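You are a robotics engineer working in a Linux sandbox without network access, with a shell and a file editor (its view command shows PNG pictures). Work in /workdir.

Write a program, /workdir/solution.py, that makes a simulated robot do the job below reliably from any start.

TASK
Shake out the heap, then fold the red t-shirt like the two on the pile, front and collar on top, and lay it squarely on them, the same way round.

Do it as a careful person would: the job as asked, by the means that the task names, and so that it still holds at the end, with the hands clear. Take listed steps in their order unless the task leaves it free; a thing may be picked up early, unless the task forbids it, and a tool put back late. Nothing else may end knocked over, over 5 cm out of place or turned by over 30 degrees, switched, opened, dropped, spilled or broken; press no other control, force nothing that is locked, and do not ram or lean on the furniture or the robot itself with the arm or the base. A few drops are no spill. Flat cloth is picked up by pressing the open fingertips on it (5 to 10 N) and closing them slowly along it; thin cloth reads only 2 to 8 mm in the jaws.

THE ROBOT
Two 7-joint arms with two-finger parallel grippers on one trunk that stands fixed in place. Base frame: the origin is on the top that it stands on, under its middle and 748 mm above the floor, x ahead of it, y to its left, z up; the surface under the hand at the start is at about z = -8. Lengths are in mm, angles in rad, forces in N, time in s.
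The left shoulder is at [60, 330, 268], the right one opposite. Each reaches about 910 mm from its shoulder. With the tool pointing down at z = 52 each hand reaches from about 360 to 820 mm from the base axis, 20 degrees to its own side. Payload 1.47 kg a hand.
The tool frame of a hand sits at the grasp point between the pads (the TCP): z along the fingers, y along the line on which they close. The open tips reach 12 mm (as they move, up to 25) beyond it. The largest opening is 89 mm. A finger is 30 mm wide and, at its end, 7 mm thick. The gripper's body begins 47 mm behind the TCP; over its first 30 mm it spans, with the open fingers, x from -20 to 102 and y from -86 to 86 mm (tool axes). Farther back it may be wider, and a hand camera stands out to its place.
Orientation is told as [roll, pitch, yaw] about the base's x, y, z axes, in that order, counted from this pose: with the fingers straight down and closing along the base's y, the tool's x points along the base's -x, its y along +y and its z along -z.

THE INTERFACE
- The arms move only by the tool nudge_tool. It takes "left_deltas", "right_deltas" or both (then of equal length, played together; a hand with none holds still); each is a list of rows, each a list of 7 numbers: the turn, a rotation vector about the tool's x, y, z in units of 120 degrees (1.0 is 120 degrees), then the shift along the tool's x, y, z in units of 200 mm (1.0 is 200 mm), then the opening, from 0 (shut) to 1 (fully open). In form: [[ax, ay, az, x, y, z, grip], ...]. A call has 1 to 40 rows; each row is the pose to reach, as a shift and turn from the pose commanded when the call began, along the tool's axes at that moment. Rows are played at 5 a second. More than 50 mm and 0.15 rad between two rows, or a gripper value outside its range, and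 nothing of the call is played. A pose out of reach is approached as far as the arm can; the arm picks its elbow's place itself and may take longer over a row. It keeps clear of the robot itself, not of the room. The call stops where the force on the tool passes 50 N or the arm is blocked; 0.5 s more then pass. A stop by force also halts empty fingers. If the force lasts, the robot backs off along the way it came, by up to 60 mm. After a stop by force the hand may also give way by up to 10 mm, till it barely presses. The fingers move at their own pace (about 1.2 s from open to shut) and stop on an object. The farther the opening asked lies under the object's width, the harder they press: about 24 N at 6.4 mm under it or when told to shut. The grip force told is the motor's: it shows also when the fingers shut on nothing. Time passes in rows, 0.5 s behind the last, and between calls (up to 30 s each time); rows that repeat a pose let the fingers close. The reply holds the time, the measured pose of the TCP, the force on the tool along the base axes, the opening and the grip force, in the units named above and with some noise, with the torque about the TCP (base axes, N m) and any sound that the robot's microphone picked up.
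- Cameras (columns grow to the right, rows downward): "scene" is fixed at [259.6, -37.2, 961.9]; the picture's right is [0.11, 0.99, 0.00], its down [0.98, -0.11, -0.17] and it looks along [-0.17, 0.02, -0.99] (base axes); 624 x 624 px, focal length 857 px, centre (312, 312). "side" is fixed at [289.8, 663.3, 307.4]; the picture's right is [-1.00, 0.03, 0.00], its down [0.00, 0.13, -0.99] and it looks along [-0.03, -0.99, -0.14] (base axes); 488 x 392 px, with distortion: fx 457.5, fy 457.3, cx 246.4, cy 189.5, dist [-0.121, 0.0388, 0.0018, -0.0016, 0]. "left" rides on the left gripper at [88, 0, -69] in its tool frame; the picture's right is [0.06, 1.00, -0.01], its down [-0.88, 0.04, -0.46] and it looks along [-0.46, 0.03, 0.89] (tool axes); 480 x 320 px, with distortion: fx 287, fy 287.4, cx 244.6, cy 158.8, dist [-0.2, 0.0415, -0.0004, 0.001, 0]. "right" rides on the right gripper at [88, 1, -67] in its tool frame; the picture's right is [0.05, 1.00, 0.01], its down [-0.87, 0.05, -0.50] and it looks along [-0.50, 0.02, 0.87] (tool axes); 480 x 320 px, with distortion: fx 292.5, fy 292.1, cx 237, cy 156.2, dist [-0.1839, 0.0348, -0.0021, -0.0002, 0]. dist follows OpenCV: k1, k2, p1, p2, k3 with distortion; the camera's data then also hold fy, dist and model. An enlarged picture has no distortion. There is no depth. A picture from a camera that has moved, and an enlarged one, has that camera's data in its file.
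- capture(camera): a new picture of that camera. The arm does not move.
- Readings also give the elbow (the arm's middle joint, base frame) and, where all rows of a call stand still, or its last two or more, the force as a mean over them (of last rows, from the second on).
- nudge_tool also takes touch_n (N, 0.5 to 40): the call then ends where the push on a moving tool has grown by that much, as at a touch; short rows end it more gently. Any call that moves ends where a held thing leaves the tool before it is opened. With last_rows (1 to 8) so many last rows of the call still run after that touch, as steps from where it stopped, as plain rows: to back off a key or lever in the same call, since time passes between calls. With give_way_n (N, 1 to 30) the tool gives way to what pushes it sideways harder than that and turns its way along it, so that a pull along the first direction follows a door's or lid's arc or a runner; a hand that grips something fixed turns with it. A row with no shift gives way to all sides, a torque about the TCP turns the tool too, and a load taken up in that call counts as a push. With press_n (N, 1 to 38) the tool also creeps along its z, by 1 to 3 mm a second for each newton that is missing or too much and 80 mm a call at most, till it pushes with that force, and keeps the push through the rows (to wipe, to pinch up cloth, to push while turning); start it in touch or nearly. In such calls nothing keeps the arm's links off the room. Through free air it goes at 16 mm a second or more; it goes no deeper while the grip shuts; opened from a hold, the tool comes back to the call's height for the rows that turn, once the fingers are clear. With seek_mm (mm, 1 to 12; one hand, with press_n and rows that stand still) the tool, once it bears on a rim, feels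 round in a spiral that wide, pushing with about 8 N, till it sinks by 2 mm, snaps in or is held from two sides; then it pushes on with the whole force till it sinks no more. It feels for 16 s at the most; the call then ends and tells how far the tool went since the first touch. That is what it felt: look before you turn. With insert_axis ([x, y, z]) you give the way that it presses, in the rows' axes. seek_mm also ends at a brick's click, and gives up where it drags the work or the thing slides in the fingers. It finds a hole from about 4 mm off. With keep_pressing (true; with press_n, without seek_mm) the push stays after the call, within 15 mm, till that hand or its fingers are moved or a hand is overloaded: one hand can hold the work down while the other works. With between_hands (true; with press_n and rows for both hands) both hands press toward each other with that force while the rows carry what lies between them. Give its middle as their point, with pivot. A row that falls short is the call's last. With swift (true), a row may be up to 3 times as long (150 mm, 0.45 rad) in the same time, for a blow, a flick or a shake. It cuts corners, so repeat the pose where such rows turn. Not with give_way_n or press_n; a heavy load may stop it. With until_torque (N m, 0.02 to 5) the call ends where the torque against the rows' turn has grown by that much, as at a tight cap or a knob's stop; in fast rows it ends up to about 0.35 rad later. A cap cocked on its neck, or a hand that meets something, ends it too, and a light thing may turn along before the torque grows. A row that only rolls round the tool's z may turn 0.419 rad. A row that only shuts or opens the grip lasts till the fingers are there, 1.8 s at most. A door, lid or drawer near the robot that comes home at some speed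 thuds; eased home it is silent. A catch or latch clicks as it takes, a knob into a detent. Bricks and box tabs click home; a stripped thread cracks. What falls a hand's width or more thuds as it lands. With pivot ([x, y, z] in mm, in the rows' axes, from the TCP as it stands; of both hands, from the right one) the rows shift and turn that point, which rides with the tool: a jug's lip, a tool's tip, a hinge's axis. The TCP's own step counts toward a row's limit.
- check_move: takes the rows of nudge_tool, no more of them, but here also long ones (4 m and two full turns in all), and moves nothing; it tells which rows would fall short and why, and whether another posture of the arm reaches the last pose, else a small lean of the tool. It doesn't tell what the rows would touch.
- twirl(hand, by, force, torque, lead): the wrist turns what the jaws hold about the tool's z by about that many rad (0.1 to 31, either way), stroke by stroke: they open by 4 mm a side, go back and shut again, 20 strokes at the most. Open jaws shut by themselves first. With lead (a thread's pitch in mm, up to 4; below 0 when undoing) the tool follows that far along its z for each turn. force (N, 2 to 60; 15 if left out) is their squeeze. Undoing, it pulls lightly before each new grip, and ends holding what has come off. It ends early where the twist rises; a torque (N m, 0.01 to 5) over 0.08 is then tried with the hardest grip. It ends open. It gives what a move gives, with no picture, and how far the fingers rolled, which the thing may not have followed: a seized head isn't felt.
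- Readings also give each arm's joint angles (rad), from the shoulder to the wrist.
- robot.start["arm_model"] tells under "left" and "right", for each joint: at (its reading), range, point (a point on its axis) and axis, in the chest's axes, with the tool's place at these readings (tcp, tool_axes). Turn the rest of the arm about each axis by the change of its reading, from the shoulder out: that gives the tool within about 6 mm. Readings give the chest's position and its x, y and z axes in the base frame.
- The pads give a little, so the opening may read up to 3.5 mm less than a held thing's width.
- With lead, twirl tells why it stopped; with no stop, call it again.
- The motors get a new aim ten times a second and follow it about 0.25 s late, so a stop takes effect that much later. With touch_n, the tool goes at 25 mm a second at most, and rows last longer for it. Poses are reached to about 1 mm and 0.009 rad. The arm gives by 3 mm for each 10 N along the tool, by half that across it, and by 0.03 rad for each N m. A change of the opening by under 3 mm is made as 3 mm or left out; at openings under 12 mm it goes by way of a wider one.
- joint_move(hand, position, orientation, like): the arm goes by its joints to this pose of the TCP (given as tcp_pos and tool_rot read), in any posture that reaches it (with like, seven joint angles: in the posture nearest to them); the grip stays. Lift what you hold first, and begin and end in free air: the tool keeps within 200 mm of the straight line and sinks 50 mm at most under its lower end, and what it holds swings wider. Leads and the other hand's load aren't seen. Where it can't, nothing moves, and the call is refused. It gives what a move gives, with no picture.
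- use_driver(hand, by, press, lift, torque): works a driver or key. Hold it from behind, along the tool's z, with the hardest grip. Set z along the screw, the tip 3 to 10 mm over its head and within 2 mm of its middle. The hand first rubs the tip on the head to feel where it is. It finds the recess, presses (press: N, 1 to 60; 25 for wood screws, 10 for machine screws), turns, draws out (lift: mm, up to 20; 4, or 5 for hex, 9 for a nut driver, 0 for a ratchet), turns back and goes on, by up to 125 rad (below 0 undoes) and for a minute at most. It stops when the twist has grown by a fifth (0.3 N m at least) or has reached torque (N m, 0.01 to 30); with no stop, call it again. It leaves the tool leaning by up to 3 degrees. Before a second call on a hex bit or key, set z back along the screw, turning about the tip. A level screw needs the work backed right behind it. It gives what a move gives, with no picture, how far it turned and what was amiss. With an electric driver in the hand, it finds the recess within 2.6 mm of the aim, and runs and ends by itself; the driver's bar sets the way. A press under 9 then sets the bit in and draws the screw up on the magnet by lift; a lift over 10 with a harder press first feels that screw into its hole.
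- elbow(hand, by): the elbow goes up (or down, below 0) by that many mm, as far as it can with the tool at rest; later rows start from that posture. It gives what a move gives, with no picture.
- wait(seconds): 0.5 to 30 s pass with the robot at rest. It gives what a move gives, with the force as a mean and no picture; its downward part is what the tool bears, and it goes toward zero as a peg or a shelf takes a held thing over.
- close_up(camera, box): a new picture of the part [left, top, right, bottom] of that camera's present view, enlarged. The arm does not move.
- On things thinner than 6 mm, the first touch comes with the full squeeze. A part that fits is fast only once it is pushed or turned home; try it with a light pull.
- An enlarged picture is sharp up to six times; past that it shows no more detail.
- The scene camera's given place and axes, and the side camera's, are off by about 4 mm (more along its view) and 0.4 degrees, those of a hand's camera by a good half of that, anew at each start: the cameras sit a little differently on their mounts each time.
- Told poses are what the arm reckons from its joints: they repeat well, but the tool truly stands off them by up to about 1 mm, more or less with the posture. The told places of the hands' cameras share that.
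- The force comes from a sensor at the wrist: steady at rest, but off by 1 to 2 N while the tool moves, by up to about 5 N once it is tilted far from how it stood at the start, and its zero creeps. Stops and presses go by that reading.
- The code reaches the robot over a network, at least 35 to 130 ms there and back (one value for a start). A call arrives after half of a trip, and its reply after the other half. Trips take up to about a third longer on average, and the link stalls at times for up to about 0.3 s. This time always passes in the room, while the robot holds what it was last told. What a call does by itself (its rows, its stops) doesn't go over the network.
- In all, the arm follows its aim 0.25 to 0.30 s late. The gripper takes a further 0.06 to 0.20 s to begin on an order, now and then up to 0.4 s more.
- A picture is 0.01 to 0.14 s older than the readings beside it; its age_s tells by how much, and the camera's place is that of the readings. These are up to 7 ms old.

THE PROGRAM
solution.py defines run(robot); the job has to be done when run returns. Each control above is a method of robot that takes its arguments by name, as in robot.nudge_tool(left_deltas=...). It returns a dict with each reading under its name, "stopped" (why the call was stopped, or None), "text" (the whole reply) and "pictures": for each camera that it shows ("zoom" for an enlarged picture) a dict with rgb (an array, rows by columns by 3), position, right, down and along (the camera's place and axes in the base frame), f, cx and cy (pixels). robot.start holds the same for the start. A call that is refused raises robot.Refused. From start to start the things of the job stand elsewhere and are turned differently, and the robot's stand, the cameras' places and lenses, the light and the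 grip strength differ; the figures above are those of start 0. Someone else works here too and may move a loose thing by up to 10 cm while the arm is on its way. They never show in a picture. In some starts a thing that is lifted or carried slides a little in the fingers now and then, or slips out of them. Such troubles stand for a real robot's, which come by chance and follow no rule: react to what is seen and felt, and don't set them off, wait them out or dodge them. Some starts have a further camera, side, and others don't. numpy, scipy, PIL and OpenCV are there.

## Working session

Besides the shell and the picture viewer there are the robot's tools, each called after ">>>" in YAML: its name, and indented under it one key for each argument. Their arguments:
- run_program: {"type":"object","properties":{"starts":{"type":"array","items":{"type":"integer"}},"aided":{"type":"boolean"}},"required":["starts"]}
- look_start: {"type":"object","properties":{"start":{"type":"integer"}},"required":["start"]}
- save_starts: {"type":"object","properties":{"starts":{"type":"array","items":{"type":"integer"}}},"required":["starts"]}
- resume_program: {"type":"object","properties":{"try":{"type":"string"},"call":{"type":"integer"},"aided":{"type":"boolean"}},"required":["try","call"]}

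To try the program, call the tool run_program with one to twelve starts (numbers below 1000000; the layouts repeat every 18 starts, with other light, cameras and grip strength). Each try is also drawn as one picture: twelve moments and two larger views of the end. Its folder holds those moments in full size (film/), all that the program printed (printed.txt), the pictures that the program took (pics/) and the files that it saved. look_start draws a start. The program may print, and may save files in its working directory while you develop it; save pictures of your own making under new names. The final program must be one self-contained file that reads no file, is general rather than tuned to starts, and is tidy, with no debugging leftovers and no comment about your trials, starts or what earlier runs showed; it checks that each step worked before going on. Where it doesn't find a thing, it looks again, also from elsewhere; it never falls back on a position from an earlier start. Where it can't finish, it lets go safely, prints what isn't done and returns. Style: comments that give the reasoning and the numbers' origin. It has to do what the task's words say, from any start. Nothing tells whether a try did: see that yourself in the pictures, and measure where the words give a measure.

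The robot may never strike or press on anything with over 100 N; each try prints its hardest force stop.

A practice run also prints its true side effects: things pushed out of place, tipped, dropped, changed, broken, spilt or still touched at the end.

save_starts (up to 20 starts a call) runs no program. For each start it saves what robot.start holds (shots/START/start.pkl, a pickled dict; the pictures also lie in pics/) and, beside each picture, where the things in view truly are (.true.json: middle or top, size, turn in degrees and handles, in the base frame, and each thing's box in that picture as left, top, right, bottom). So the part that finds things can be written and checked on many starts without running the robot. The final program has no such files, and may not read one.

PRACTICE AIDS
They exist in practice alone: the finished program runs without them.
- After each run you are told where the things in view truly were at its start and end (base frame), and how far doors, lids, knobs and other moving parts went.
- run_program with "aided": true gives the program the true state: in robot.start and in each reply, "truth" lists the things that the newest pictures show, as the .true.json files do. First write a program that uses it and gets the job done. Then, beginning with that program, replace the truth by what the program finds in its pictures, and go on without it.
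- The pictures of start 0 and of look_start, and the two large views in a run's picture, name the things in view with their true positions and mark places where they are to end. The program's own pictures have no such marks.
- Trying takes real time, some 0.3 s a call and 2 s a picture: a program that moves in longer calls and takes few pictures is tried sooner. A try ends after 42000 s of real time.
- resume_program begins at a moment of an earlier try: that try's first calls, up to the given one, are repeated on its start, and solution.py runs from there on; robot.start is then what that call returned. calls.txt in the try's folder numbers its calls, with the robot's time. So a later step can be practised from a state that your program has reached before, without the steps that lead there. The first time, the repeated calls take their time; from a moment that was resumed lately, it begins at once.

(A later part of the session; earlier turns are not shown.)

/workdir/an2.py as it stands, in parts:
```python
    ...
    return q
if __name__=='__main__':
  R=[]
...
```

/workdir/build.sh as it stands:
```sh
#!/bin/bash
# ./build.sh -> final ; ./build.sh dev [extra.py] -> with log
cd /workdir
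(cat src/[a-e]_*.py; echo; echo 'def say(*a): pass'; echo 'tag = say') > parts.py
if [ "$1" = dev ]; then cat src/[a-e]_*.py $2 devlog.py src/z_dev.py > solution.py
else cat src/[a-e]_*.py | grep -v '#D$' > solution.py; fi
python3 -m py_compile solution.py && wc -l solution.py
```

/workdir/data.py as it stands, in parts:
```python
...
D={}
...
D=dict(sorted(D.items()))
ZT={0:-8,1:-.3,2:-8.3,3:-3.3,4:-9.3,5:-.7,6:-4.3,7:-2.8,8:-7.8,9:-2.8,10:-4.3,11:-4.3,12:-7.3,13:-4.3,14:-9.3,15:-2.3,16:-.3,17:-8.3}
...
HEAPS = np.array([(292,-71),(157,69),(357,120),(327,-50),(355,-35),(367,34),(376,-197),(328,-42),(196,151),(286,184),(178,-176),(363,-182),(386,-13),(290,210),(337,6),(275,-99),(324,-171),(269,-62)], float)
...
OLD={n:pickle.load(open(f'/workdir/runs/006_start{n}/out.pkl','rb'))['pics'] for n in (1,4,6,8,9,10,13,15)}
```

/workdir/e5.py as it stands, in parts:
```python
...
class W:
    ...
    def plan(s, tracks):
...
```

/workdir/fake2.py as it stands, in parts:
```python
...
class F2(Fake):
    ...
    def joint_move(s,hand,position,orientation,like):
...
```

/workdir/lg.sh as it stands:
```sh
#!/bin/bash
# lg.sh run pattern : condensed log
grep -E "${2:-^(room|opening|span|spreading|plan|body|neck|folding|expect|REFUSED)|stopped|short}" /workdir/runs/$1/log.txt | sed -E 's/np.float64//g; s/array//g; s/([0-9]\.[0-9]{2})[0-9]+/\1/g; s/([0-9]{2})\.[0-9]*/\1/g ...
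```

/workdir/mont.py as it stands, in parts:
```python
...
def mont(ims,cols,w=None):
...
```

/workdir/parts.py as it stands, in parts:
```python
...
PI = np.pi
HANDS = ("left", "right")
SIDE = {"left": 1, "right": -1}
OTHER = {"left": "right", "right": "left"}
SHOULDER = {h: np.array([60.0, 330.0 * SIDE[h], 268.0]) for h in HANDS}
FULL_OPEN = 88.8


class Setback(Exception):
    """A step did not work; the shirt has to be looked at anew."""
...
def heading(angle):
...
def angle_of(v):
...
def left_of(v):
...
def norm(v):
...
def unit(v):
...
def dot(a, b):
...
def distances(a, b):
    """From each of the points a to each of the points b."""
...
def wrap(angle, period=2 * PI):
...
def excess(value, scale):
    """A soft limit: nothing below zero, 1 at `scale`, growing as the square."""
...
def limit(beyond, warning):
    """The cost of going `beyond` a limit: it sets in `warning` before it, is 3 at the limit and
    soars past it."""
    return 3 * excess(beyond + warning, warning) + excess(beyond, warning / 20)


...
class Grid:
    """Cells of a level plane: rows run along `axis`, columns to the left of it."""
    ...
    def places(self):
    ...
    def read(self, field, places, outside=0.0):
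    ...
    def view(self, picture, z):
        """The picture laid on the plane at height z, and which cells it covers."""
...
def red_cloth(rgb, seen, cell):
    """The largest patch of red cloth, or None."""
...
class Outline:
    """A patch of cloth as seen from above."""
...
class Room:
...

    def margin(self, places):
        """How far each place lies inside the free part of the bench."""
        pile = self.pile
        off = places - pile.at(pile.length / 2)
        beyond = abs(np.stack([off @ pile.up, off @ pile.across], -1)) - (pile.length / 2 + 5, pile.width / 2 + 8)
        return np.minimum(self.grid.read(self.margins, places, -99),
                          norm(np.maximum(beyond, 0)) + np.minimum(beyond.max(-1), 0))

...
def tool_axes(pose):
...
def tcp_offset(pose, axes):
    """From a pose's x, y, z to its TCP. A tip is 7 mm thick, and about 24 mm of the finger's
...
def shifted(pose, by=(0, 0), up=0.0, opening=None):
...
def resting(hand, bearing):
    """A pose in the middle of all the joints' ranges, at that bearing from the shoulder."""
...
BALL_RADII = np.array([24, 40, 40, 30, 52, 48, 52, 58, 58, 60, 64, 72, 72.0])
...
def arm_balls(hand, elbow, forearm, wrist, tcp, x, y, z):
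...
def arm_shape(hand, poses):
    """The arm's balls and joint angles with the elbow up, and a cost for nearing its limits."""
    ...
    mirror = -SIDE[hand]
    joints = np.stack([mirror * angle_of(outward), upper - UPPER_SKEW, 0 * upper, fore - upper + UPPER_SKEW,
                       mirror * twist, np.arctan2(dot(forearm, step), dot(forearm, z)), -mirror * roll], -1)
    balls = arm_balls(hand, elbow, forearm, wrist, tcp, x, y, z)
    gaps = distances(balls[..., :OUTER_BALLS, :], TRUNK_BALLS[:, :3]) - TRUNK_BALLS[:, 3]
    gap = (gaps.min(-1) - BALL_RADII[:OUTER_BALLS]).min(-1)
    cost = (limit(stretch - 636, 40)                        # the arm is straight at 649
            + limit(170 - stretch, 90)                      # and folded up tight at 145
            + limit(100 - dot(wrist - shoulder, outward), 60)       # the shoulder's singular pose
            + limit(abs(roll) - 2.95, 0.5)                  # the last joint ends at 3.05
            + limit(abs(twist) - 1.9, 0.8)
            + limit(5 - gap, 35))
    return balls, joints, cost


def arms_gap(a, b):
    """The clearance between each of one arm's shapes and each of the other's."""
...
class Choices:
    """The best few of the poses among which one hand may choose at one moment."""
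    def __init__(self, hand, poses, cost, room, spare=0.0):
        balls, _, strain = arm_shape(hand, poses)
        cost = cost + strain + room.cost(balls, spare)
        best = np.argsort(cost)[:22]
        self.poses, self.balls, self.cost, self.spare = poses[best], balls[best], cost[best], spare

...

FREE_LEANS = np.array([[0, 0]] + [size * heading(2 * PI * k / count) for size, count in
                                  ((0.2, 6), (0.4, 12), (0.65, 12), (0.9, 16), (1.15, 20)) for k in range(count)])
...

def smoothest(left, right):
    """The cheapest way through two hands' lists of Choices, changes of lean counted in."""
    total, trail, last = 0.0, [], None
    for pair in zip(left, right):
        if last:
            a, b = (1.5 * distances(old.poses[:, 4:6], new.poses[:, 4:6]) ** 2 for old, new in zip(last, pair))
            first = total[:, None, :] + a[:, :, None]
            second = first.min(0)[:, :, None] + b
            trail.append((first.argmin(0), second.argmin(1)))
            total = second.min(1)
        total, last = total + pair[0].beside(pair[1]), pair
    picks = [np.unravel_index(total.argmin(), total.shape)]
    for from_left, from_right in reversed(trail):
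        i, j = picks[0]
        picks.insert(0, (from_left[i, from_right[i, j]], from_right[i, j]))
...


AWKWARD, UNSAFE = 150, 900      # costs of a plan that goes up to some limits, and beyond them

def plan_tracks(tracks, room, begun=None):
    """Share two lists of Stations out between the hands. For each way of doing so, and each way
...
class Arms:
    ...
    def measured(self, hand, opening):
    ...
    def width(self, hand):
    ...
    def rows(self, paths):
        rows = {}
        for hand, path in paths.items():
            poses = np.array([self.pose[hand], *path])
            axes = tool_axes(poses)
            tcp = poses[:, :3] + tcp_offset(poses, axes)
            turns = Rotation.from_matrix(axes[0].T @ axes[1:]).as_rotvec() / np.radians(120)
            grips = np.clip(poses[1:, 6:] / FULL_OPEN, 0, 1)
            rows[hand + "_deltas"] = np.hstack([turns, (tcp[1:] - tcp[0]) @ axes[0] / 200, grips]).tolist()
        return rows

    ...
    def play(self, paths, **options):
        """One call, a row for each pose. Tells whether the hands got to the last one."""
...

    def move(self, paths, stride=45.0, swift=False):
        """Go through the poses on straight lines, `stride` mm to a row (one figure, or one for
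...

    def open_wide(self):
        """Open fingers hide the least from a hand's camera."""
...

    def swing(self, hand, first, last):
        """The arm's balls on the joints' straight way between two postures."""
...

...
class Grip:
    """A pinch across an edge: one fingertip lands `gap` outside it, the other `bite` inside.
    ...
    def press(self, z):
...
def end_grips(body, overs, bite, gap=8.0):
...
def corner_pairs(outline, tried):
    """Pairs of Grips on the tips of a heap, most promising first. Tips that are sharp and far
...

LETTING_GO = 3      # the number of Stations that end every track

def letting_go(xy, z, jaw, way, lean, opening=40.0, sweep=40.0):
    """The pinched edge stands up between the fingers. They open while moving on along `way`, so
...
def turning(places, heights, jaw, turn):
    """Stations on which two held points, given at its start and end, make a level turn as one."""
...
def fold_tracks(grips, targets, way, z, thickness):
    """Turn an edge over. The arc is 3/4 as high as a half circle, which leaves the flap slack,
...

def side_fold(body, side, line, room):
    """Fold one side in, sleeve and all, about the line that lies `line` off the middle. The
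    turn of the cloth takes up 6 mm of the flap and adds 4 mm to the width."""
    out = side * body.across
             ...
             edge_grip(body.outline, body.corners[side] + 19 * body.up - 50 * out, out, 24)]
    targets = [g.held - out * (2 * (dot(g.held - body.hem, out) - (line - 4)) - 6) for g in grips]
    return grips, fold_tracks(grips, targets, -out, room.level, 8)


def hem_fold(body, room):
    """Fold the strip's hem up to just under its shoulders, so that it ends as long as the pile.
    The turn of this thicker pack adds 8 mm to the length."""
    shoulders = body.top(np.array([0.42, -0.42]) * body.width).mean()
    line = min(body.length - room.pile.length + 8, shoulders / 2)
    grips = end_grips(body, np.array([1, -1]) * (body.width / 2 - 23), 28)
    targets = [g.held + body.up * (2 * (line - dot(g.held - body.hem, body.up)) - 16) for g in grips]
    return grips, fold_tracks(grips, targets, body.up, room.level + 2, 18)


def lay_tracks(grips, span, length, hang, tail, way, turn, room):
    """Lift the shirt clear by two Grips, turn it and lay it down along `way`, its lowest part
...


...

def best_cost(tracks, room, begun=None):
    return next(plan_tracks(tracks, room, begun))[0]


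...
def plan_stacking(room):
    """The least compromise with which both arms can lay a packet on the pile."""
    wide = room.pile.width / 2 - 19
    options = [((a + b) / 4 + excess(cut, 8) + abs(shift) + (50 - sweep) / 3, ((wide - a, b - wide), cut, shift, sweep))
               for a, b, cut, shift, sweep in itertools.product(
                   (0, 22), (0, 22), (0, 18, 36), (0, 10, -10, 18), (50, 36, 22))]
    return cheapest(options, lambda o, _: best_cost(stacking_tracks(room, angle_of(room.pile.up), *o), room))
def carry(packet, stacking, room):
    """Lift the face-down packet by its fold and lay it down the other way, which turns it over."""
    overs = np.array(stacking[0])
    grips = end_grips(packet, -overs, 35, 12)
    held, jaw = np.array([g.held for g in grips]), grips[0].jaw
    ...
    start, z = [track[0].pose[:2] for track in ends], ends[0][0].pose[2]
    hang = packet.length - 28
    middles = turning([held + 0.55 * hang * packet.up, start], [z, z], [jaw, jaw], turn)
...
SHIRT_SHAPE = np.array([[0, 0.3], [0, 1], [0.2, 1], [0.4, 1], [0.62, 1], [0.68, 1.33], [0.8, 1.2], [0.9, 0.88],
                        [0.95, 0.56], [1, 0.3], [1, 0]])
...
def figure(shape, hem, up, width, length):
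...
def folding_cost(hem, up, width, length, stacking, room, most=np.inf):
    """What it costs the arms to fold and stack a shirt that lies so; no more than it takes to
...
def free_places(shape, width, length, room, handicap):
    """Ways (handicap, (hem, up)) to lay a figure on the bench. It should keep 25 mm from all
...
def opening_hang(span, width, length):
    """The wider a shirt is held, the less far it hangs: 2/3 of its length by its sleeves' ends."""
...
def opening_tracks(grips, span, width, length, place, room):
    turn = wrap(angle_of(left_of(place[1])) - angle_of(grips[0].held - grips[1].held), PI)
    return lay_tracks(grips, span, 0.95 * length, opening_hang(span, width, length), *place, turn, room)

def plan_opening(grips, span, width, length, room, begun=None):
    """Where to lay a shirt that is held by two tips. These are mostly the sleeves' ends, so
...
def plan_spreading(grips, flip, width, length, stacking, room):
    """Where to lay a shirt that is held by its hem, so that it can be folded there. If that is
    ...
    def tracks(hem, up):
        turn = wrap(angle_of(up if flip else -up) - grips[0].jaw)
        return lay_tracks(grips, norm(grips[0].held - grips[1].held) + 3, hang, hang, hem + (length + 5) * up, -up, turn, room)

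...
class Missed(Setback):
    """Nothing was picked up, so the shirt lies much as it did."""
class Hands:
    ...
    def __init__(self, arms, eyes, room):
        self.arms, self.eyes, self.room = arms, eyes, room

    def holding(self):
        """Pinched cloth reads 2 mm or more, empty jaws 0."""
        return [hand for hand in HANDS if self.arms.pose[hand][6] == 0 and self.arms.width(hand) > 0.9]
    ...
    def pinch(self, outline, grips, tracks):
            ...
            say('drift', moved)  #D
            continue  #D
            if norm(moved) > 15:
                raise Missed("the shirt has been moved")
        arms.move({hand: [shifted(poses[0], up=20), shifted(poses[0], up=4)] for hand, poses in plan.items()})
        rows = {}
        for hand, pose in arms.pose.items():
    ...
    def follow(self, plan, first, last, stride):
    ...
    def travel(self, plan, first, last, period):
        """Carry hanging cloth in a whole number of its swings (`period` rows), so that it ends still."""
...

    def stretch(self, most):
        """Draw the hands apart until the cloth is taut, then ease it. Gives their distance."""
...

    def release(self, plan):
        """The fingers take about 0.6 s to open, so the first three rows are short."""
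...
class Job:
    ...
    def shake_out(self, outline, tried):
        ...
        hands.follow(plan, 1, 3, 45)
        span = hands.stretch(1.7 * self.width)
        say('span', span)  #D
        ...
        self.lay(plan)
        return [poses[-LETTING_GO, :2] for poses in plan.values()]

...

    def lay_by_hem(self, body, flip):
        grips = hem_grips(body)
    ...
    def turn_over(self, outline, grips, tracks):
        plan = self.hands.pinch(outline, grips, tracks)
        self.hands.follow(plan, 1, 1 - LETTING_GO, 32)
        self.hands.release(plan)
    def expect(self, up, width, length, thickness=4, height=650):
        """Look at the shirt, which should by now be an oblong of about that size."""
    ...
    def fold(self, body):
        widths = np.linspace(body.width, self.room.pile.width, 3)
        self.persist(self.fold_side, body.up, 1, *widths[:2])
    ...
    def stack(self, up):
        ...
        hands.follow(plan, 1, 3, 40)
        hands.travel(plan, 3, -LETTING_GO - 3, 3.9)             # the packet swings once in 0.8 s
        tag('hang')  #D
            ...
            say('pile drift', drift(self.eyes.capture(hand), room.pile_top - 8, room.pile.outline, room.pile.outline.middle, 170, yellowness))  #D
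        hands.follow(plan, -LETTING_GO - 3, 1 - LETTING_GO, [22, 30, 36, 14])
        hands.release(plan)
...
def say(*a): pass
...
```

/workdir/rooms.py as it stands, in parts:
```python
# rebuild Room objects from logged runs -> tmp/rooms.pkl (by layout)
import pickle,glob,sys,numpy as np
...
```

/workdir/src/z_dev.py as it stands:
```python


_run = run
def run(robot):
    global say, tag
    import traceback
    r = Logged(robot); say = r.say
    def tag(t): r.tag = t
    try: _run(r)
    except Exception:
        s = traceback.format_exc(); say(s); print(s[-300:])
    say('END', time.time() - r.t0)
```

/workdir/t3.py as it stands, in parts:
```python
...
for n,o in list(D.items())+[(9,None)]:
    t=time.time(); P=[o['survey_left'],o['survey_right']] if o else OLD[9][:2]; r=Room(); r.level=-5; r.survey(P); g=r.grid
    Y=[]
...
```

View /workdir/tmp/a.png

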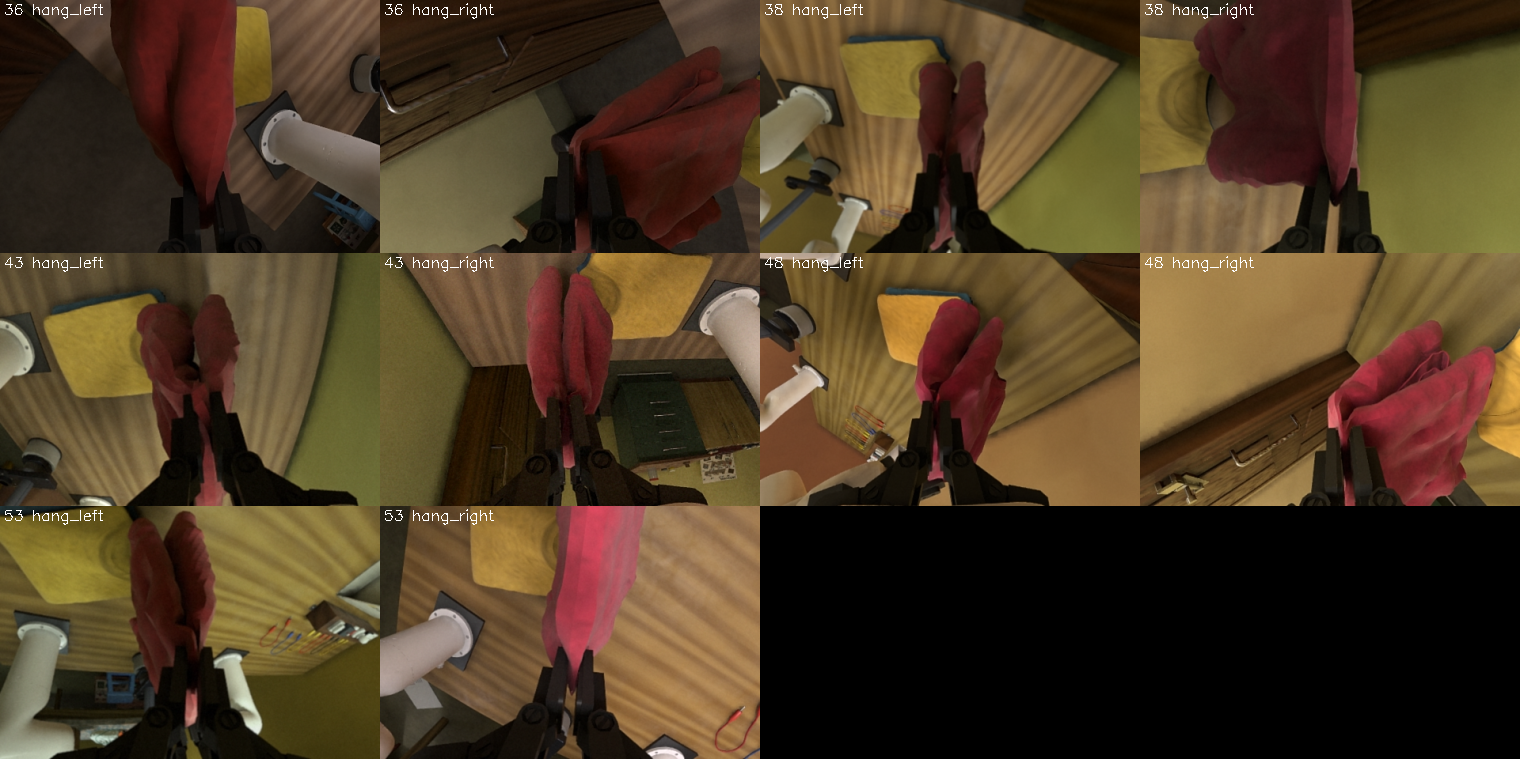

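```bash
cd /workdir && grep -A28 "^spreading True" runs/014_start42/log.txt | grep -E "^spreading|^plan|\] (pinch|follow|shake|release)" | tail -8 | sed -E 's/<spread<work//' | cut -c1-250;  ./lg.sh 014_start42 '^body|^neck'; grep -h "^neckline" runs/014_*/log.txt | awk '{printf "%.1f ",$2}'; grep -h -A3 "stretch<shake" runs/014_start37/log.txt | cut -c1-330 | head -3; grep -h "^room" runs/014_*/log.txt | sed -E 's/.*room ([-0-9.]+).* ([0-9.]+) stacking.*/\1 \2/' | awk '{printf "%.0f ",$2-$1}'
```

```text
plan 214 {'left': [[203.27, -32.22, -3.8, 1.58, 0.0, -0.0, 32.0], [612.73, -139.46, 2.2, 1.22, -0.1, 0.17, 0.0]], 'right': [[219.63, -314.0, -3.8, 4.72, -0.0, 0.45, 33.0], [528.58, -412.04, 2.2, 4.36, 0.2, 0.0, 0.0]]}
[2952s t=512.6] pinch<lay_by_hem  | l [202 -32  24] F[-0.5, -0.4, 0.7] w32.1 el[100 240 549] j7 -0.4 | r [ 219 -303   28] F[0.4, -0.3, 0.0] w32.7 el[  -9 -356  556] j7 -0.6
[2980s t=515.1] pinch<lay_by_hem  | l [215 -34  23] F[-2.4, -0.3, 7.3] w4.1 el[104 236 547] j7 -0.4 | r [ 234 -304   27] F[-1.5, 0.8, 8.0] w2.4 el[   6 -345  560] j7 -0.6
[3015s t=518.0] follow<lay_by_hem  | l [390 -47 468] F[-0.6, -0.2, 0.1] w3.5 el[105 268 556] j7 -0.7 | r [ 413 -326  471] F[0.2, 0.0, -0.8] w2.4 el[  53 -343  565] j7 -1.5
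[3036s t=520.0] shake<lay_by_hem  | l [390 -46 469] F[-0.7, -0.8, 0.5] w3.5 el[105 269 556] j7 -0.7 | r [ 412 -326  471] F[0.4, -0.1, -0.7] w2.4 el[  51 -343  565] j7 -1.5
[3065s t=522.8] follow<travel<lay<lay_by_hem  | l [203   9 450] F[-0.4, -0.6, 0.1] w3.5 el[ 40 373 562] j7 -0.8 | r [ 131 -255  454] F[0.1, 0.1, -1.2] w2.4 el[ -64 -366  536] j7 -0.7
[3136s t=527.7] follow<lay<lay_by_hem  | l [ 611 -134   28] F[-0.5, -0.4, 0.6] w3.5 el[264 147 384] j7 -1.4 | r [ 532 -413   28] F[0.2, 0.0, 0.0] w2.4 el[ 243 -324  503] j7 -1.5
[3158s t=530.8] release<lay<lay_by_hem  | l [ 647 -150   89] F[-0.4, -0.8, 0.2] w39.7 el[243 139 405] j7 -1.3 | r [ 573 -433   86] F[0.4, 0.2, -0.5] w39.7 el[ 235 -351  508] j7 -1.6
body None False False
body [ 204,-230],[0.93,0.37],317,289,3.94,[285,277,273,277,279,281,283,283,287,294,302,316,-99] False False
body [ 205,-229],[0.93,0.37],319,287,5.35,[286,275,272,276,277,279,281,281,285,292,299,313,-99] False False
body [ 206,-228 ],[0.93,0.37],318,286,5.58,[283,274,270,274,276,278,280,280,284,290,299,312,-99] False False
neckline 3.23 -15
body [ 220,-193],[0.98,0.19],317,434,3.15,[372,388,400,417,431,422,426,434,415,405,402,382,351] True True
body None False False
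body None False False
body None False False
body [ 180,-261],[0.94,0.33],320,300,4.41,[297,292,296,298,298,297,297,299,299,301,299,293,297] False False
neckline 4.49 -3
body [ 208 ,-173],[1. ,0.01],315,428,5.21,[365,381,390,402,417,421,416,418,419,399,385,366,347] True True
neckline 0.58 -3
body [ 596,-286],[-0.95,0.32],306,444,2.32,[359,366,389,411,426,443,436,437,431,414,392,359,-99] True False
neckline 0.39 12
0.3 4.6 0.3 0.2 2.3 -0.1 1.3 0.4 2.7 3.2 4.5 0.6 0.4 0.5 0.9 0.5 0.7 0.2 2.5 0.3 1.4 [434s t=67.5] stretch<shake_out<spread<work stopped in row 20 (left hand): the force on the tool changed by as much as was asked; the commanded  | l [101 254 477] F[1.5, -3.2, -0.6] w2.9 el[-83 465 492] j7 0.8 | r [ 362 -192  474] F[-2.0, 3.4, -0.9] w4.3 el[  31 -391  558] j7 0.1
[451s t=68.3] stretch<shake_out<spread<work  | l [106 245 477] F[0.8, -1.2, -0.4] w2.9 el[-80 460 496] j7 0.8 | r [ 357 -185  474] F[-0.9, 1.4, -0.9] w4.0 el[  30 -391  558] j7 0.1
span 496.8674154802838
30 32 37 34 33 28 32 32 32 37 32 38 
```

```bash
cd /workdir && cat > ed.py <<'EOF'
import glob
def F(k): return glob.glob(f'/workdir/src/{k}_*.py')[0]
def sub(k,a,b):
    f=F(k); s=open(f).read(); assert s.count(a)==1,(f,a,s.count(a)); open(f,'w').write(s.replace(a,b))
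def cut(k,a,b,new):
    """replace from a up to (not including) b"""
    f=F(k); s=open(f).read(); assert s.count(a)==1,(f,a,s.count(a)); i=s.index(a); j=s.index(b,i+1) if b else len(s); open(f,'w').write(s[:i]+new+s[j:])
EOF
python3 - <<'EOF'
from ed import *
sub('a','warning / 20)','warning / 60)')
sub('c','''            + limit(100 - dot(wrist - shoulder, outward), 60)       # the shoulder's singular pose
''','''            + limit(100 - dot(wrist - shoulder, outward), 140)      # the shoulder's singular pose
''')
sub('c','np.argsort(cost)[:22]','np.argsort(cost)[:26]')
cut('c','FREE_LEANS =','def smoothest','''# Leans as (sideways, along the jaw): where the fingertips press on the cloth both have to touch,
# so there the hand may only lean sideways.
PRESSING_LEANS = np.outer(np.linspace(-0.45, 0.45, 7), [1, 0])
FREE_LEANS = np.array([lean for lean in itertools.product(np.linspace(-1.05, 1.05, 15), np.linspace(-1, 1, 9))
                       if np.hypot(*lean) < 1.2])


class Station:
    """A place that the fingertips pass. `jaw` is the direction in which they close, give or
    take half a turn. Where they let go, the hand should lean by `lean`."""

    def __init__(self, xy, z, jaw, opening=0.0, lean=None, pressing=False):
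        self.pose = np.array([xy[0], xy[1], z, jaw - PI / 2, 0, 0, opening], float)
        leans = PRESSING_LEANS if pressing else FREE_LEANS
        self.leans = leans @ heading(np.array([jaw - PI / 2, jaw]))
        self.cost = ((leans / (0.3 if pressing else 0.8)) ** 2).sum(1)
        if lean is not None:
            self.cost += ((leans[:, 1] - lean @ heading(jaw)) / 0.4) ** 2

    def choices(self, hand, turn, room):
        poses = np.tile(self.pose, (len(self.leans), 1))
        poses[:, 3] += turn
        poses[:, 4:6] = self.leans
        return Choices(hand, poses, self.cost, room)


def change_cost(old, new):
    """Leaning along the jaw only bends held cloth, but a change of the sideways lean wrings it."""
    before, after = (dot(poses[:, 4:6], heading(poses[:, 3])) for poses in (old, new))
    return 1.5 * distances(old[:, 4:6], new[:, 4:6]) ** 2 + 7 * abs(before[:, None] - after)


''')
sub('c','(1.5 * distances(old.poses[:, 4:6], new.poses[:, 4:6]) ** 2 for old, new in zip(last, pair))','(change_cost(old.poses, new.poses) for old, new in zip(last, pair))')
sub('c','AWKWARD, UNSAFE = 150, 900 ','AWKWARD, UNSAFE = 120, 450 ')
cut('c','    def move(self','    def open_wide','''    def move(self, paths, stride=45.0):
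        """Go through the poses on straight lines, `stride` mm to a row (one figure, or one for
        each leg). A row that falls short ends its call, so the rest is then tried again."""
        legs = len(next(iter(paths.values())))
        rows, at = {hand: [] for hand in paths}, {hand: self.pose[hand] for hand in paths}
        for leg, pace in enumerate(np.broadcast_to(stride, legs)):
            change = {hand: paths[hand][leg] - at[hand] for hand in paths}
            count = int(np.ceil(max(max(1, norm(c[:3]) / pace, np.hypot(c[3], norm(c[4:6])) / 0.12)
                                    for c in change.values())))
            for hand in paths:
                rows[hand] += [at[hand] + change[hand] * k / count for k in range(1, count + 1)]
                at[hand] = paths[hand][leg]
        misses = 0
        while rows[hand]:
            count, lagging = self.safe_rows({h: rows[h][:40] for h in paths})
            part = {h: rows[h][:count] for h in paths}
            if not self.play(part, swift=misses > 0):
                off = sum(norm((np.array(part[h]) - self.pose[h]) * [1, 1, 1, 200, 200, 200, 0]) for h in paths)
                count, misses = off.argmin() + 1, misses + 1
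                if self.reading["stopped"] or off.min() > 45 or misses > 8:
                    raise Setback(self.reading["stopped"] or "an arm fell short")
            if lagging:
                with contextlib.suppress(self.robot.Refused):
                    self.reading = self.robot.elbow(hand=lagging, by=150)
            rows = {h: rows[h][count:] for h in paths}

    def safe_rows(self, paths):
        """The controller moves the joints as little as it can, so an elbow lags behind and sinks
        to one side. Gives how many rows can run before that brings it near the wall or the other
        arm, and whose elbow has then to be raised."""
        joints = {hand: np.array(self.reading[hand + "_joint angles"]) for hand in HANDS}
        for count, poses in enumerate(zip(*paths.values()), 1):
            for hand, pose in zip(paths, poses):
                joints[hand] = self.step_joints(hand, joints[hand], pose)
            real = {hand: self.balls(hand, joints[hand][None]) for hand in HANDS}
            ideal = {**real, **{hand: arm_shape(hand, pose[None])[0] for hand, pose in zip(paths, poses)}}
            lags = {hand: norm(real[hand] - ideal[hand]).max() for hand in HANDS}
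            if count > 1 and max(lags.values()) > 30 and self.hazard(**real) > self.hazard(**ideal) + 5:
                return count, max(lags, key=lags.get)
        return count, None

    def hazard(self, left, right):
        return self.room.cost(np.concatenate([left, right])).max() + limit(-arms_gap(left, right).min(), 35)

    def step_joints(self, hand, joints, pose):
        goal = tool_axes(pose)
        for _ in range(2):
            (points,), (axes,) = self.links(hand, joints[None])
            jacobian = np.hstack([np.cross(axes[:7], points[7] - points[:7]) / 1000, axes[:7]]).T
            error = np.r_[(pose[:3] + tcp_offset(pose, goal) - points[7]) / 1000,
                          Rotation.from_matrix(goal @ axes[7:]).as_rotvec()]
            joints = joints + np.linalg.pinv(jacobian, 0.002) @ error
        return joints

''')
cut('c','    def swing(self',None,'''    def links(self, hand, postures):
        """For each posture, points on the joints' axes and the TCP; those axes and the tool's."""
        model = self.robot.start["arm_model"][hand]
        angles = postures - model["at"]
        points = np.tile(np.array([*model["point"], model["tcp"]]) + [0, 0, SHOULDER[hand][2]], (len(angles), 1, 1))
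        axes = np.tile(np.array([*model["axis"], *model["tool_axes"]], float), (len(angles), 1, 1))
        for k in range(7):
            turn = Rotation.from_rotvec(-axes[:, k] * angles[:, [k]]).as_matrix()
            points[:, k + 1:] = (points[:, k + 1:] - points[:, [k]]) @ turn + points[:, [k]]
            axes[:, k + 1:] = axes[:, k + 1:] @ turn
        return points, axes

    def balls(self, hand, postures):
        points, axes = self.links(hand, postures)
        return arm_balls(hand, points[:, 3], -SIDE[hand] * axes[:, 4], points[:, 5], points[:, 7],
                         axes[:, 7], axes[:, 8], axes[:, 9])

    def routes(self, hand, pose):
        """(cost, poses) by which the joints can get there, best first. Their way bulges, so a
        stretched or folded arm may have to take a middling posture before it swings round."""
        now, other = (np.array(self.reading[h + "_joint angles"]) for h in (hand, OTHER[hand]))
        obstacle = self.balls(OTHER[hand], other[None])
        bearings = np.clip(-SIDE[hand] * np.array([now[0] + now[2], arm_shape(hand, pose)[1][0], 0]), -1, 1)
        vias = [shifted(resting(hand, bearing), opening=pose[6]) for bearing in bearings]
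        routes = []
        for poses in [[pose], [*vias[:2], pose]] + [[via, pose] for via in vias]:
            joints = [now] + [arm_shape(hand, p)[1] for p in poses]
            balls = self.balls(hand, np.concatenate([np.linspace(a, b, 12) for a, b in zip(joints, joints[1:])]))
            routes.append((self.hazard(balls, obstacle) + 3 * len(poses), poses))
        return sorted(routes, key=lambda item: item[0])

    def swing(self, hand, pose):
        """One move by the joints. Tells whether the controller found a way."""
        axes, joints = tool_axes(pose), arm_shape(hand, pose)[1]
        if abs(joints - self.reading[hand + "_joint angles"]).max() < 0.02:
            return True
        try:
            self.reading = self.robot.joint_move(
                hand=hand, position=(pose[:3] + tcp_offset(pose, axes)).tolist(), like=joints.tolist(),
                orientation=Rotation.from_matrix(axes * [-1, 1, -1]).as_euler("xyz").tolist())
        except self.robot.Refused:
            return False
        self.pose[hand] = self.measured(hand, pose[6])
        if self.reading["stopped"]:
            raise Setback(self.reading["stopped"])
        return True

    def reach(self, goals):
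        """Go through free air by the joints, which also puts the elbows up, as the plans expect."""
        goals = {hand: shifted(pose, opening=self.pose[hand][6]) for hand, pose in goals.items()}
        while goals:
            routes = {hand: self.routes(hand, pose) for hand, pose in goals.items()}
            hand = min(goals, key=lambda h: routes[h][0][0])
            say('   route', hand, [round(c) for c, _ in routes[hand]])  #D
            sound = [poses for cost, poses in routes[hand] if cost < routes[hand][0][0] + AWKWARD]
            if not any(all(self.swing(hand, pose) for pose in poses) for poses in sound):
                self.move({hand: [goals[hand]]})
            del goals[hand]


''')
cut('b','    def margin(self',None,'''    def off_pile(self, places):
        pile = self.pile
        off = places - pile.at(pile.length / 2)
        beyond = abs(np.stack([off @ pile.up, off @ pile.across], -1)) - (pile.length / 2 + 5, pile.width / 2 + 8)
        return norm(np.maximum(beyond, 0)) + np.minimum(beyond.max(-1), 0)

    def margin(self, places):
        """How far each place lies inside the free part of the bench."""
        return np.minimum(self.grid.read(self.margins, places, -99), self.off_pile(places))

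    def cost(self, balls, spare=0.0):
        depths = balls[..., :2] @ self.ahead
        ahead = (depths + BALL_RADII).max(-1) + spare + 5 - self.depth
        behind = -150 - (depths - BALL_RADII).min(-1)
        bottoms = (balls[..., 2] - BALL_RADII)[..., 3:]         # the fingers have to go low
        things = (self.grid.read(self.heights, balls[..., 3:, :2]) - bottoms).max(-1)
        floor = np.where(self.off_pile(balls[..., 3, :2]) < 20, self.pile_top + 12, self.level) if self.pile else self.level
        return limit(ahead, 30) + limit(behind, 30) + excess(things, 40) + limit(floor - bottoms[..., 0], 15)


''')
cut('d','def hem_fold','def lay_tracks','''def hem_fold(body, room):
    """Fold the strip in half, hem to collar. The turn of this thicker pack takes up 16 mm."""
    grips = end_grips(body, np.array([1, -1]) * (body.width / 2 - PAR['hem_in']), 28)
    targets = [g.held + body.up * (body.length - 10 - 2 * dot(g.held - body.hem, body.up)) for g in grips]
    return grips, fold_tracks(grips, targets, body.up, room.level + 2, 18)


''')
sub('d','''    targets = [g.held - out * (2 * (dot(g.held - body.hem, out) - (line - 4)) - 6) for g in grips]
''','''    targets = [g.held - out * (2 * (dot(g.held - body.hem, out) - line + more) + 2) for g, more in zip(grips, (0, TAPER))]
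''')
sub('d','''    turn of the cloth takes up 6 mm of the flap and adds 4 mm to the width."""''','''    turn of the cloth takes up 6 mm of the flap, but bulges 4 mm beyond the crease."""''')
sub('d','def side_fold(','''# The flaps open by some 7 mm each while the packet hangs. So the strip is folded that much
# narrower than the pile, and its hem end, which will lie underneath, a little more so.
NARROWER, TAPER = 8, 5


def side_fold(''')
cut('d','def lay_tracks','def best_cost','''def lay_tracks(grips, span, hang, tail, way, turn, room, doubt=0.0):
    """Lift the shirt clear by two Grips, draw them `span` apart, turn it and lay it down along
    `way`, its lowest part at `tail`. The hands sink as fast as they advance, so that the cloth
    is neither dragged nor slack. It is expected to `hang` so far, or up to `doubt` farther."""
    held = np.array([g.held for g in grips])
    half = np.outer([1, -1], heading(angle_of(held[0] - held[1]) + turn)) * span / 2
    start = tail - (25 + 0.4 * doubt) * way
    # Rise over the cloth, not over its edge, lest it be swept across the bench.
    inward = -np.mean([g.out for g in grips], 0) * hang / 2
    over = (held.mean(0) + inward + tail + way * hang / 2) / 2
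    aloft = over + np.outer([1, -1], unit(held[0] - held[1])) * span / 2
    z = room.level
    top = room.pile_top + hang + doubt + 25
    tracks = turning([aloft, start + half], [top, top - 25], [g.jaw for g in grips], turn)
    for grip, track, off in zip(grips, tracks, half):
        jaw = grip.jaw + turn
        track[:0] = [grip.press(z), Station(grip.held + 0.25 * inward, z + 0.3 * hang, grip.jaw),
                     Station(grip.held + over - held.mean(0), top, grip.jaw)]
        track += [Station(tail + off + 10 * way, z + hang, jaw), Station(tail + off + 45 * way, z + hang - 25, jaw),
                  Station(tail + off + (hang / 2 + 15) * way, z + hang / 2, jaw),
                  Station(tail + off + (hang - 15) * way, z + 24, jaw),
                  *letting_go(tail + off + (hang + 3) * way, z + 6, jaw, way, 0.0, sweep=36)]
    return tracks


def stacking_tracks(room, jaw, overs, cut, shift, sweep):
    """Lay the packet, which hangs from its fold with the collar down, on the pile from the
    collar's end. Where there is no room for that, the start is `cut` short or the whole is
    shifted. The fold comes to lie about 38 mm beyond the place where the fingers let go of it."""
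    pile, z = room.pile, room.pile_top
    hang, end = pile.length - 6, 30 + shift
    path = [(hang - 22, hang + 32), (hang - 44, hang + 2), (hang - 88, hang - 30), (0.36 * hang, 0.5 * hang), (16, 32)]
    tracks = []
    for over in overs:
        tracks.append([Station(pile.at(end + min(along, hang - 22 - cut * (1 + 0.15 * k)), over), z + up, jaw)
                       for k, (along, up) in enumerate(path)]
                      + letting_go(pile.at(end, over), z + 12, jaw, -pile.up, 0.5, 44, sweep))
    return tracks


''')
sub('d','LETTING_GO = 3      # the number of Stations that end every track','SINKING, LETTING_GO = -7, -3        # the Stations of a track at which these begin')
sub('d','(0, 22), (0, 22), (0, 18, 36), (0, 10, -10, 18), (50, 36, 22))]','(0, 20), (0, 20), (0, 14, 28), (0, 8, -8), (46, 34, 22))]')
sub('d','(50 - sweep) / 3','(46 - sweep) / 3')
sub('d','wide = room.pile.width / 2 - 19',"wide = room.pile.width / 2 - PAR['carry_in']")
sub('d','''    overs = np.array(stacking[0])
    grips = end_grips(packet, -overs, 35, 12)''','''    overs = np.array(stacking[0]) - (PAR['taut'], -PAR['taut'])     # so that the fold is drawn taut
    grips = end_grips(packet, -overs, 30, 12)''')
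sub('d','hang = packet.length - 28','hang = packet.length - 5')
sub('d','lay_tracks(grips, span, 0.95 * length, opening_hang(span, width, length), *place, turn, room)','lay_tracks(grips, span, opening_hang(span, width, length), *place, turn, room, doubt=30)')
sub('d','norm(grips[0].held - grips[1].held) + 3, hang, hang,','norm(grips[0].held - grips[1].held) + 10, hang,')
sub('a','FULL_OPEN = 88.8\n',"FULL_OPEN = 88.8\nPAR = dict(hem_in=25, carry_in=25, taut=2)\n")
cut('e','    def stretch(self','    def release(self','''    def stretch(self, plan, most):
        """Draw the hands apart until the cloth is taut, then ease it. Gives their distance."""
        arms = self.arms
        apart, planned = (plan["left"][k, :2] - plan["right"][k, :2] for k in (2, 3))
        rows = {hand: [] for hand in HANDS}
        for span, (hand, poses) in itertools.product(np.linspace(norm(apart), most, 25)[1:], plan.items()):
            share = np.clip((span - norm(apart)) / max(norm(planned) - norm(apart), (most - norm(apart)) / 2), 0, 1)
            pose = poses[2] + share * (poses[3] - poses[2]) * [0, 0, 0, 0, 1, 1, 0]
            rows[hand].append(shifted(pose, SIDE[hand] * unit(apart) * (span - norm(apart)) / 2))
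        shapes = [arm_shape(hand, np.array(rows[hand]))[0] for hand in HANDS]
        clear = np.cumprod([arms.hazard(left[None], right[None]) < AWKWARD for left, right in zip(*shapes)]).sum()
        if clear:
            arms.play({hand: rows[hand][:clear] for hand in HANDS}, touch_n=4)
            arms.move({h: [shifted(arms.pose[h], -SIDE[h] * unit(apart) * 8)] for h in HANDS})
        return norm(arms.pose["left"][:2] - arms.pose["right"][:2])

    def shake(self):
        arms = self.arms
        arms.play({h: [shifted(arms.pose[h], up=up) for up in (-25, 30, -35, 30, -35, 0)] for h in HANDS}, swift=True)

''')
sub('e','hands.stretch(1.7 * self.width)','hands.stretch(plan, max(1.6 * self.width, apart + 40))')
cut('e','        return [poses[-LETTING_GO, :2]','    def lay_by_hem','''        return [poses[LETTING_GO, :2] for poses in plan.values()]

    def lay(self, plan):
        self.hands.travel(plan, 4, SINKING, 5.45)       # a hanging shirt swings once in 1.1 s
        self.place = np.mean([poses[[SINKING, LETTING_GO], :2] for poses in plan.values()], (0, 1))
        self.hands.follow(plan, SINKING, LETTING_GO + 1, [27, 30, 40, 40, 14])
        self.hands.release(plan)

''')
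sub('e','follow(plan, 1, 1 - LETTING_GO, 32)','follow(plan, 1, LETTING_GO + 1, 32)')
sub('e','hands.travel(plan, 3, -LETTING_GO - 3, 3.9)      ','hands.travel(plan, 3, SINKING, 3.9)')
sub('e','hands.follow(plan, -LETTING_GO - 3, 1 - LETTING_GO, [22, 30, 36, 14])','hands.follow(plan, SINKING, LETTING_GO + 1, [20, 30, 36, 36, 14])')
sub('e','np.linspace(body.width, self.room.pile.width, 3)','np.linspace(body.width, self.room.pile.width - NARROWER, 3)')
sub('e','''        rows = {}
        for hand, pose in arms.pose.items():
            grip = min(grips, key=lambda g: norm(g.middle - pose[:2]))
            rows[hand] = [shifted(pose, (grip.held - grip.middle) * k, opening=grip.opening * (1 - k))
                          for k in (0, 0, 0, 0, 0.25, 0.5, 0.75, 1, 1)]
        if not arms.play(rows, press_n=7) or len(self.holding()) < 2:
            raise Missed("a pinch came up empty")
        return plan
''','''        rows = {hand: [shifted(pose, (grips[hand].held - grips[hand].middle) * k, opening=pose[6] * (1 - k))
                       for k in (0, 0, 0, 0, 0.25, 0.5, 0.75, 1, 1)] for hand, pose in arms.pose.items()}
        if not arms.play(rows, press_n=9.5 if self.deeper else 7) or len(self.holding()) < 2:
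            self.deeper = min(self.deeper + 4, 8)
            raise Missed("a pinch came up empty")
        self.deeper = 0
        return plan
''')
sub('e','''        arms.move({hand: [shifted(poses[0], up=20), shifted(poses[0], up=4)] for hand, poses in plan.items()})
''','''        grips = {hand: min(grips, key=lambda g: norm(g.middle - plan[hand][0, :2])) for hand in HANDS}
        arms.move({hand: [shifted(plan[hand][0], -self.deeper * grip.out, up, grip.opening + 2 * self.deeper)
                          for up in (20, 4)] for hand, grip in grips.items()})
''')
sub('e','''        self.arms, self.eyes, self.room = arms, eyes, room

    def holding''','''        self.arms, self.eyes, self.room = arms, eyes, room
        self.deeper = 0         # after a miss, the next pinch is set this much farther in

    def holding''')
sub('e',"""            continue  #D
            if norm(moved) > 15:""","""            if norm(moved) > 25:""")
EOF
./build.sh dev; cat > t4.py <<'EOF'
from data import *; from parts import *; import time,sys; from mont import mont
from multiprocessing import Pool
np.set_printoptions(precision=0,suppress=True,linewidth=200)
RO=pickle.load(open('tmp/rooms.pkl','rb'))
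def f(n):
    t=time.time(); r=RO[n]; c,st=plan_stacking(r); s=f'{n} stack {c:.0f} {np.array(st[0])} {st[1:]}'
    p=D[n]['heapZ'] if n in D else OLD[9][0]; g=Grid(HEAPS[n],330); o=Outline(g,red_cloth(*g.view(p,ZT[n]+4),1.)); G=corner_pairs(o,[])[0]
    c,(a,up)=plan_opening(G,416,320,430,r)
    s+=f' | open {c:.0f} {a} {np.degrees(angle_of(up)):.0f} {time.time()-t:.0f}s'
    G=[Grip(a+25*up+k*143*left_of(up),-up,24,8) for k in (1,-1)]
    c,pl,tr=plan_spreading(G,False,320,430,st,r)
    s+=f' | spread {c:.0f} (lay {best_cost(tr,r):.0f} fold {folding_cost(*pl,320,430,st,r):.0f} margin {r.margin(figure(SHIRT_SHAPE,*pl,320,430)).min():.0f}) {pl[0]} {np.degrees(angle_of(pl[1])):.0f} {time.time()-t:.0f}s'
    print(s,flush=True)
    P=[D[n]['survey_left'],D[n]['survey_right']] if n in D else OLD[9][:2]; g=Grid((380,0),(420,660),3.2); X=g.places(); A,B=(g.view(p,0)[0] for p in P)
    im=np.where(X[...,1:]>0,A,B); m=r.margin(X)<0; im[m]=im[m]*.5+[0,30,110]; im[...,1]=np.maximum(im[...,1],r.grid.read(r.heights,X)*.9); im=im.astype(np.uint8)
    cv2.polylines(im,[((figure(SHIRT_SHAPE,*pl,320,430)-g.origin)/g.cell)[:,::-1].astype(np.int32)],True,(255,255,255)); im=im[::-1,::-1,::-1].copy(); cv2.putText(im,str(n),(3,14),0,.5,(255,255,255),1); return im
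if __name__=='__main__': cv2.imwrite('tmp/a.png',mont(Pool(2).map(f,[int(a) for a in sys.argv[1:]] or range(18),1),4))
EOF
OMP_NUM_THREADS=1 python3 t4.py 11 10 6 9 8 13 0 4
```

```text
1589 solution.py
11 stack 28 [ 64. -64.] (0, 0, 46) | open 13 [ 463. -181.] -160 20s | spread 815 (lay 645 fold 141 margin 15) [403. -18.] -80 48s
10 stack 71 [ 43. -63.] (0, 0, 46) | open 23 [ 472. -280.] 180 24s | spread 843 (lay 33 fold 760 margin -8) [ 525. -160.] 180 54s
6 stack 20 [ 63. -63.] (0, 0, 46) | open 19 [ 207. -259.] 20 14s | spread 109 (lay 16 fold 85 margin 31) [ 198. -197.] 10 46s
9 stack 42 [ 64. -64.] (0, 0, 22) | open 25 [177. 281.] -30 20s | spread 169 (lay 25 fold 121 margin 23) [202.  55.] 50 48s
8 stack 8 [ 64. -64.] (0, 0, 46) | open 36 [188. 100.] 0 8s | spread 171 (lay 33 fold 124 margin 20) [162.  35.] 50 32s
13 stack 8807 [ 63. -43.] (0, 8, 22) | open 26 [530. 245.] -170 16s | spread 1210 (lay 9 fold 8866 margin 32) [572. 103.] 170 36s
4 stack 18 [ 64. -64.] (0, 0, 46) | open 9 [ 530. -135.] -170 10s | spread 80 (lay 8 fold 71 margin 34) [ 612. -217.] 170 43s
0 stack 45 [ 64. -64.] (0, 0, 46) | open 18 [513.  29.] -160 23s | spread 94 (lay 5 fold 84 margin 35) [495. 118.] -140 68s
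```

View /workdir/tmp/a.png

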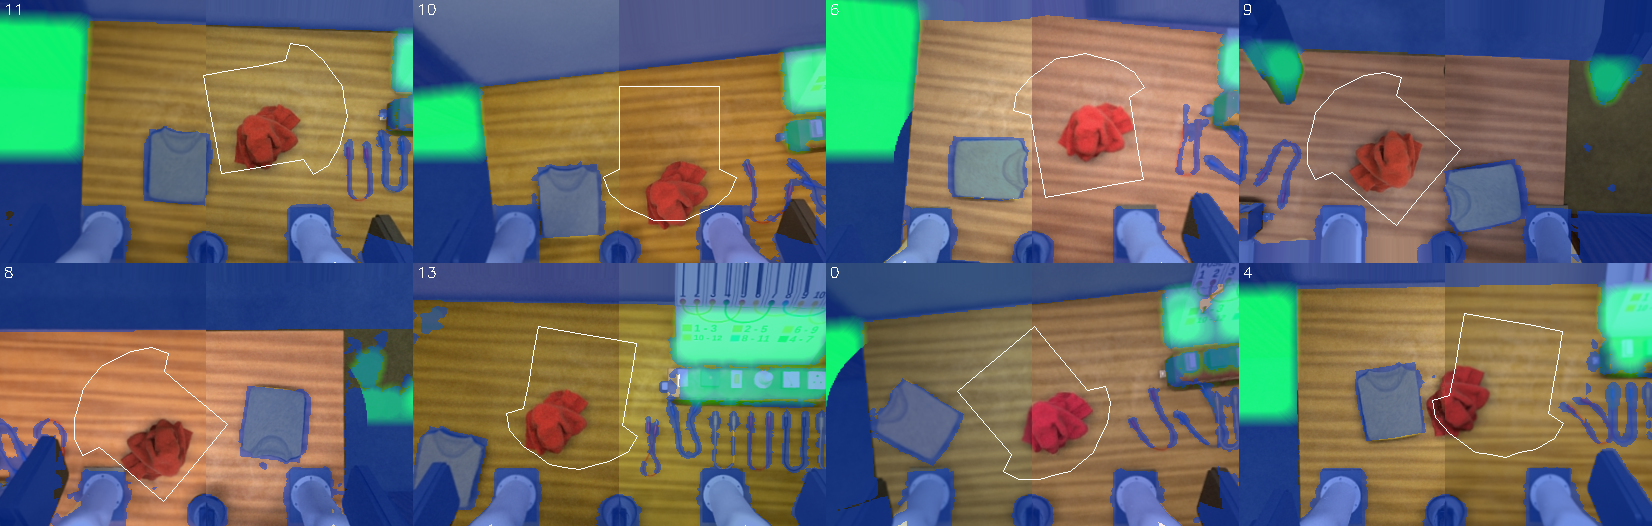

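```bash
cd /workdir && cat > t5.py <<'EOF'
from data import *; from parts import *; import parts,sys
np.set_printoptions(precision=0,suppress=True,linewidth=200)
RO=pickle.load(open('tmp/rooms.pkl','rb'))
def steps(r,hem,up,st):
    T=[]; old=parts.best_cost; parts.best_cost=lambda t,r:(T.append(t),0)[1]; folding_cost(hem,up,320,430,st,r); parts.best_cost=old; return T
def why(t,r):
    c,p=next(plan_tracks(t,r)); L,R=(arm_shape(h,p[h]) for h in HANDS)
    C=np.array([L[2],R[2],r.cost(L[0]),r.cost(R[0]),limit(-np.diag(arms_gap(L[0],R[0])),35)]); i,k=np.unravel_index(C.argmax(),C.shape)
    return f"{c:.0f}"+(f"({['armL','armR','roomL','roomR','gap'][i]}@{k})" if c>45 else '')
if __name__=='__main__':
  for n in map(int,sys.argv[1:]):
    r=RO[n]; st=plan_stacking(r)[1]
    O=free_places(SHIRT_SHAPE,320,430,r,lambda up:0)
    for a in range(140,270,10):
        for h,(hem,up) in [o for o in O if abs(wrap(angle_of(o[1][1])-np.radians(a)))<.01][:1]:
            print(n,a,round(h),hem,*[why(t,r) for t in steps(r,hem,up,st)])
    if n==11:
        hem,up=np.array([610,-225.]),heading(PI); print(r.margin(figure(SHIRT_SHAPE,hem,up,320,430)),*[why(t,r) for t in steps(r,hem,up,st)])
EOF
python3 t5.py 11 10
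```

```text
11 140 2 [ 565. -398.] 34 1161(armL@0) 11 44112(armL@0)
11 150 2 [ 596. -368.] 33 847(armL@0) 11 29328(armL@0)
11 160 6 [ 602. -334.] 32 2340(armL@0) 11 8555(armL@0)
11 170 16 [ 652. -277.] 31 2113(armL@0) 13 5920(armL@0)
11 180 8 [ 685. -230.] 32 7579(armL@0) 18 13834(roomR@0)
11 190 13 [ 662. -183.] 33 15979(armL@0) 19 2061(roomR@0)
11 200 4 [ 632. -146.] 36 30316(armL@0) 16 40
11 210 1 [576. -92.] 41 11555(armL@0) 8 39
11 220 2 [575. -62.] 42 11928(armL@0) 9 36
11 230 5 [568. -55.] 43 15087(armL@0) 10 44
11 240 4 [548. -44.] 43 10530(armL@0) 12 26
11 250 8 [544. -38.] 44 10886(roomL@0) 11 29
11 260 12 [527. -58.] 47(armL@11) 7197(roomL@0) 11 46(armL@7)
[104. 100. 183. 110.  59.   1.  35.  77.  56.  37.  60.  60.  97. 132.  80.  19.  -6.  50.  84. 161. 108. 105.] 33 5009(armL@0) 8 44
10 140 44 [ 495. -308.] 481(gap@11) 5307(armL@0) 3625(roomR@0) 3291(armL@0)
10 150 61 [ 506. -268.] 106(armR@0) 11113(armL@0) 887(roomR@0) 310(roomL@0)
10 160 54 [ 532. -244.] 90(armR@0) 2192(armL@0) 505(roomR@0) 2458(roomL@0)
10 170 26 [ 542. -207.] 83(armL@8) 92(armL@0) 18 3316(roomL@0)
10 180 11 [ 555. -160.] 80(armL@8) 99(armR@0) 16 8270(roomL@0)
10 190 7 [ 552. -123.] 79(armL@8) 1320(armR@0) 13 9474(roomR@0)
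10 200 14 [532. -66.] 79(armL@8) 19 11 3561(roomR@0)
10 210 12 [496. -12.] 79(armL@8) 15 91(armR@0) 1584(armR@7)
10 220 18 [465.  38.] 78(armL@8) 15 3924(armR@0) 471(gap@0)
10 230 27 [448.  15.] 79(armL@9) 485(roomL@0) 12 6021(armL@7)
10 240 22 [428.  36.] 78(armL@9) 1837(roomL@0) 11 613(armL@7)
10 250 41 [424.  32.] 78(armL@9) 6958(roomL@0) 15 141(roomR@0)
10 260 28 [407.  32.] 80(armL@9) 8801(roomL@0) 992(armR@0) 88(armL@7)
```

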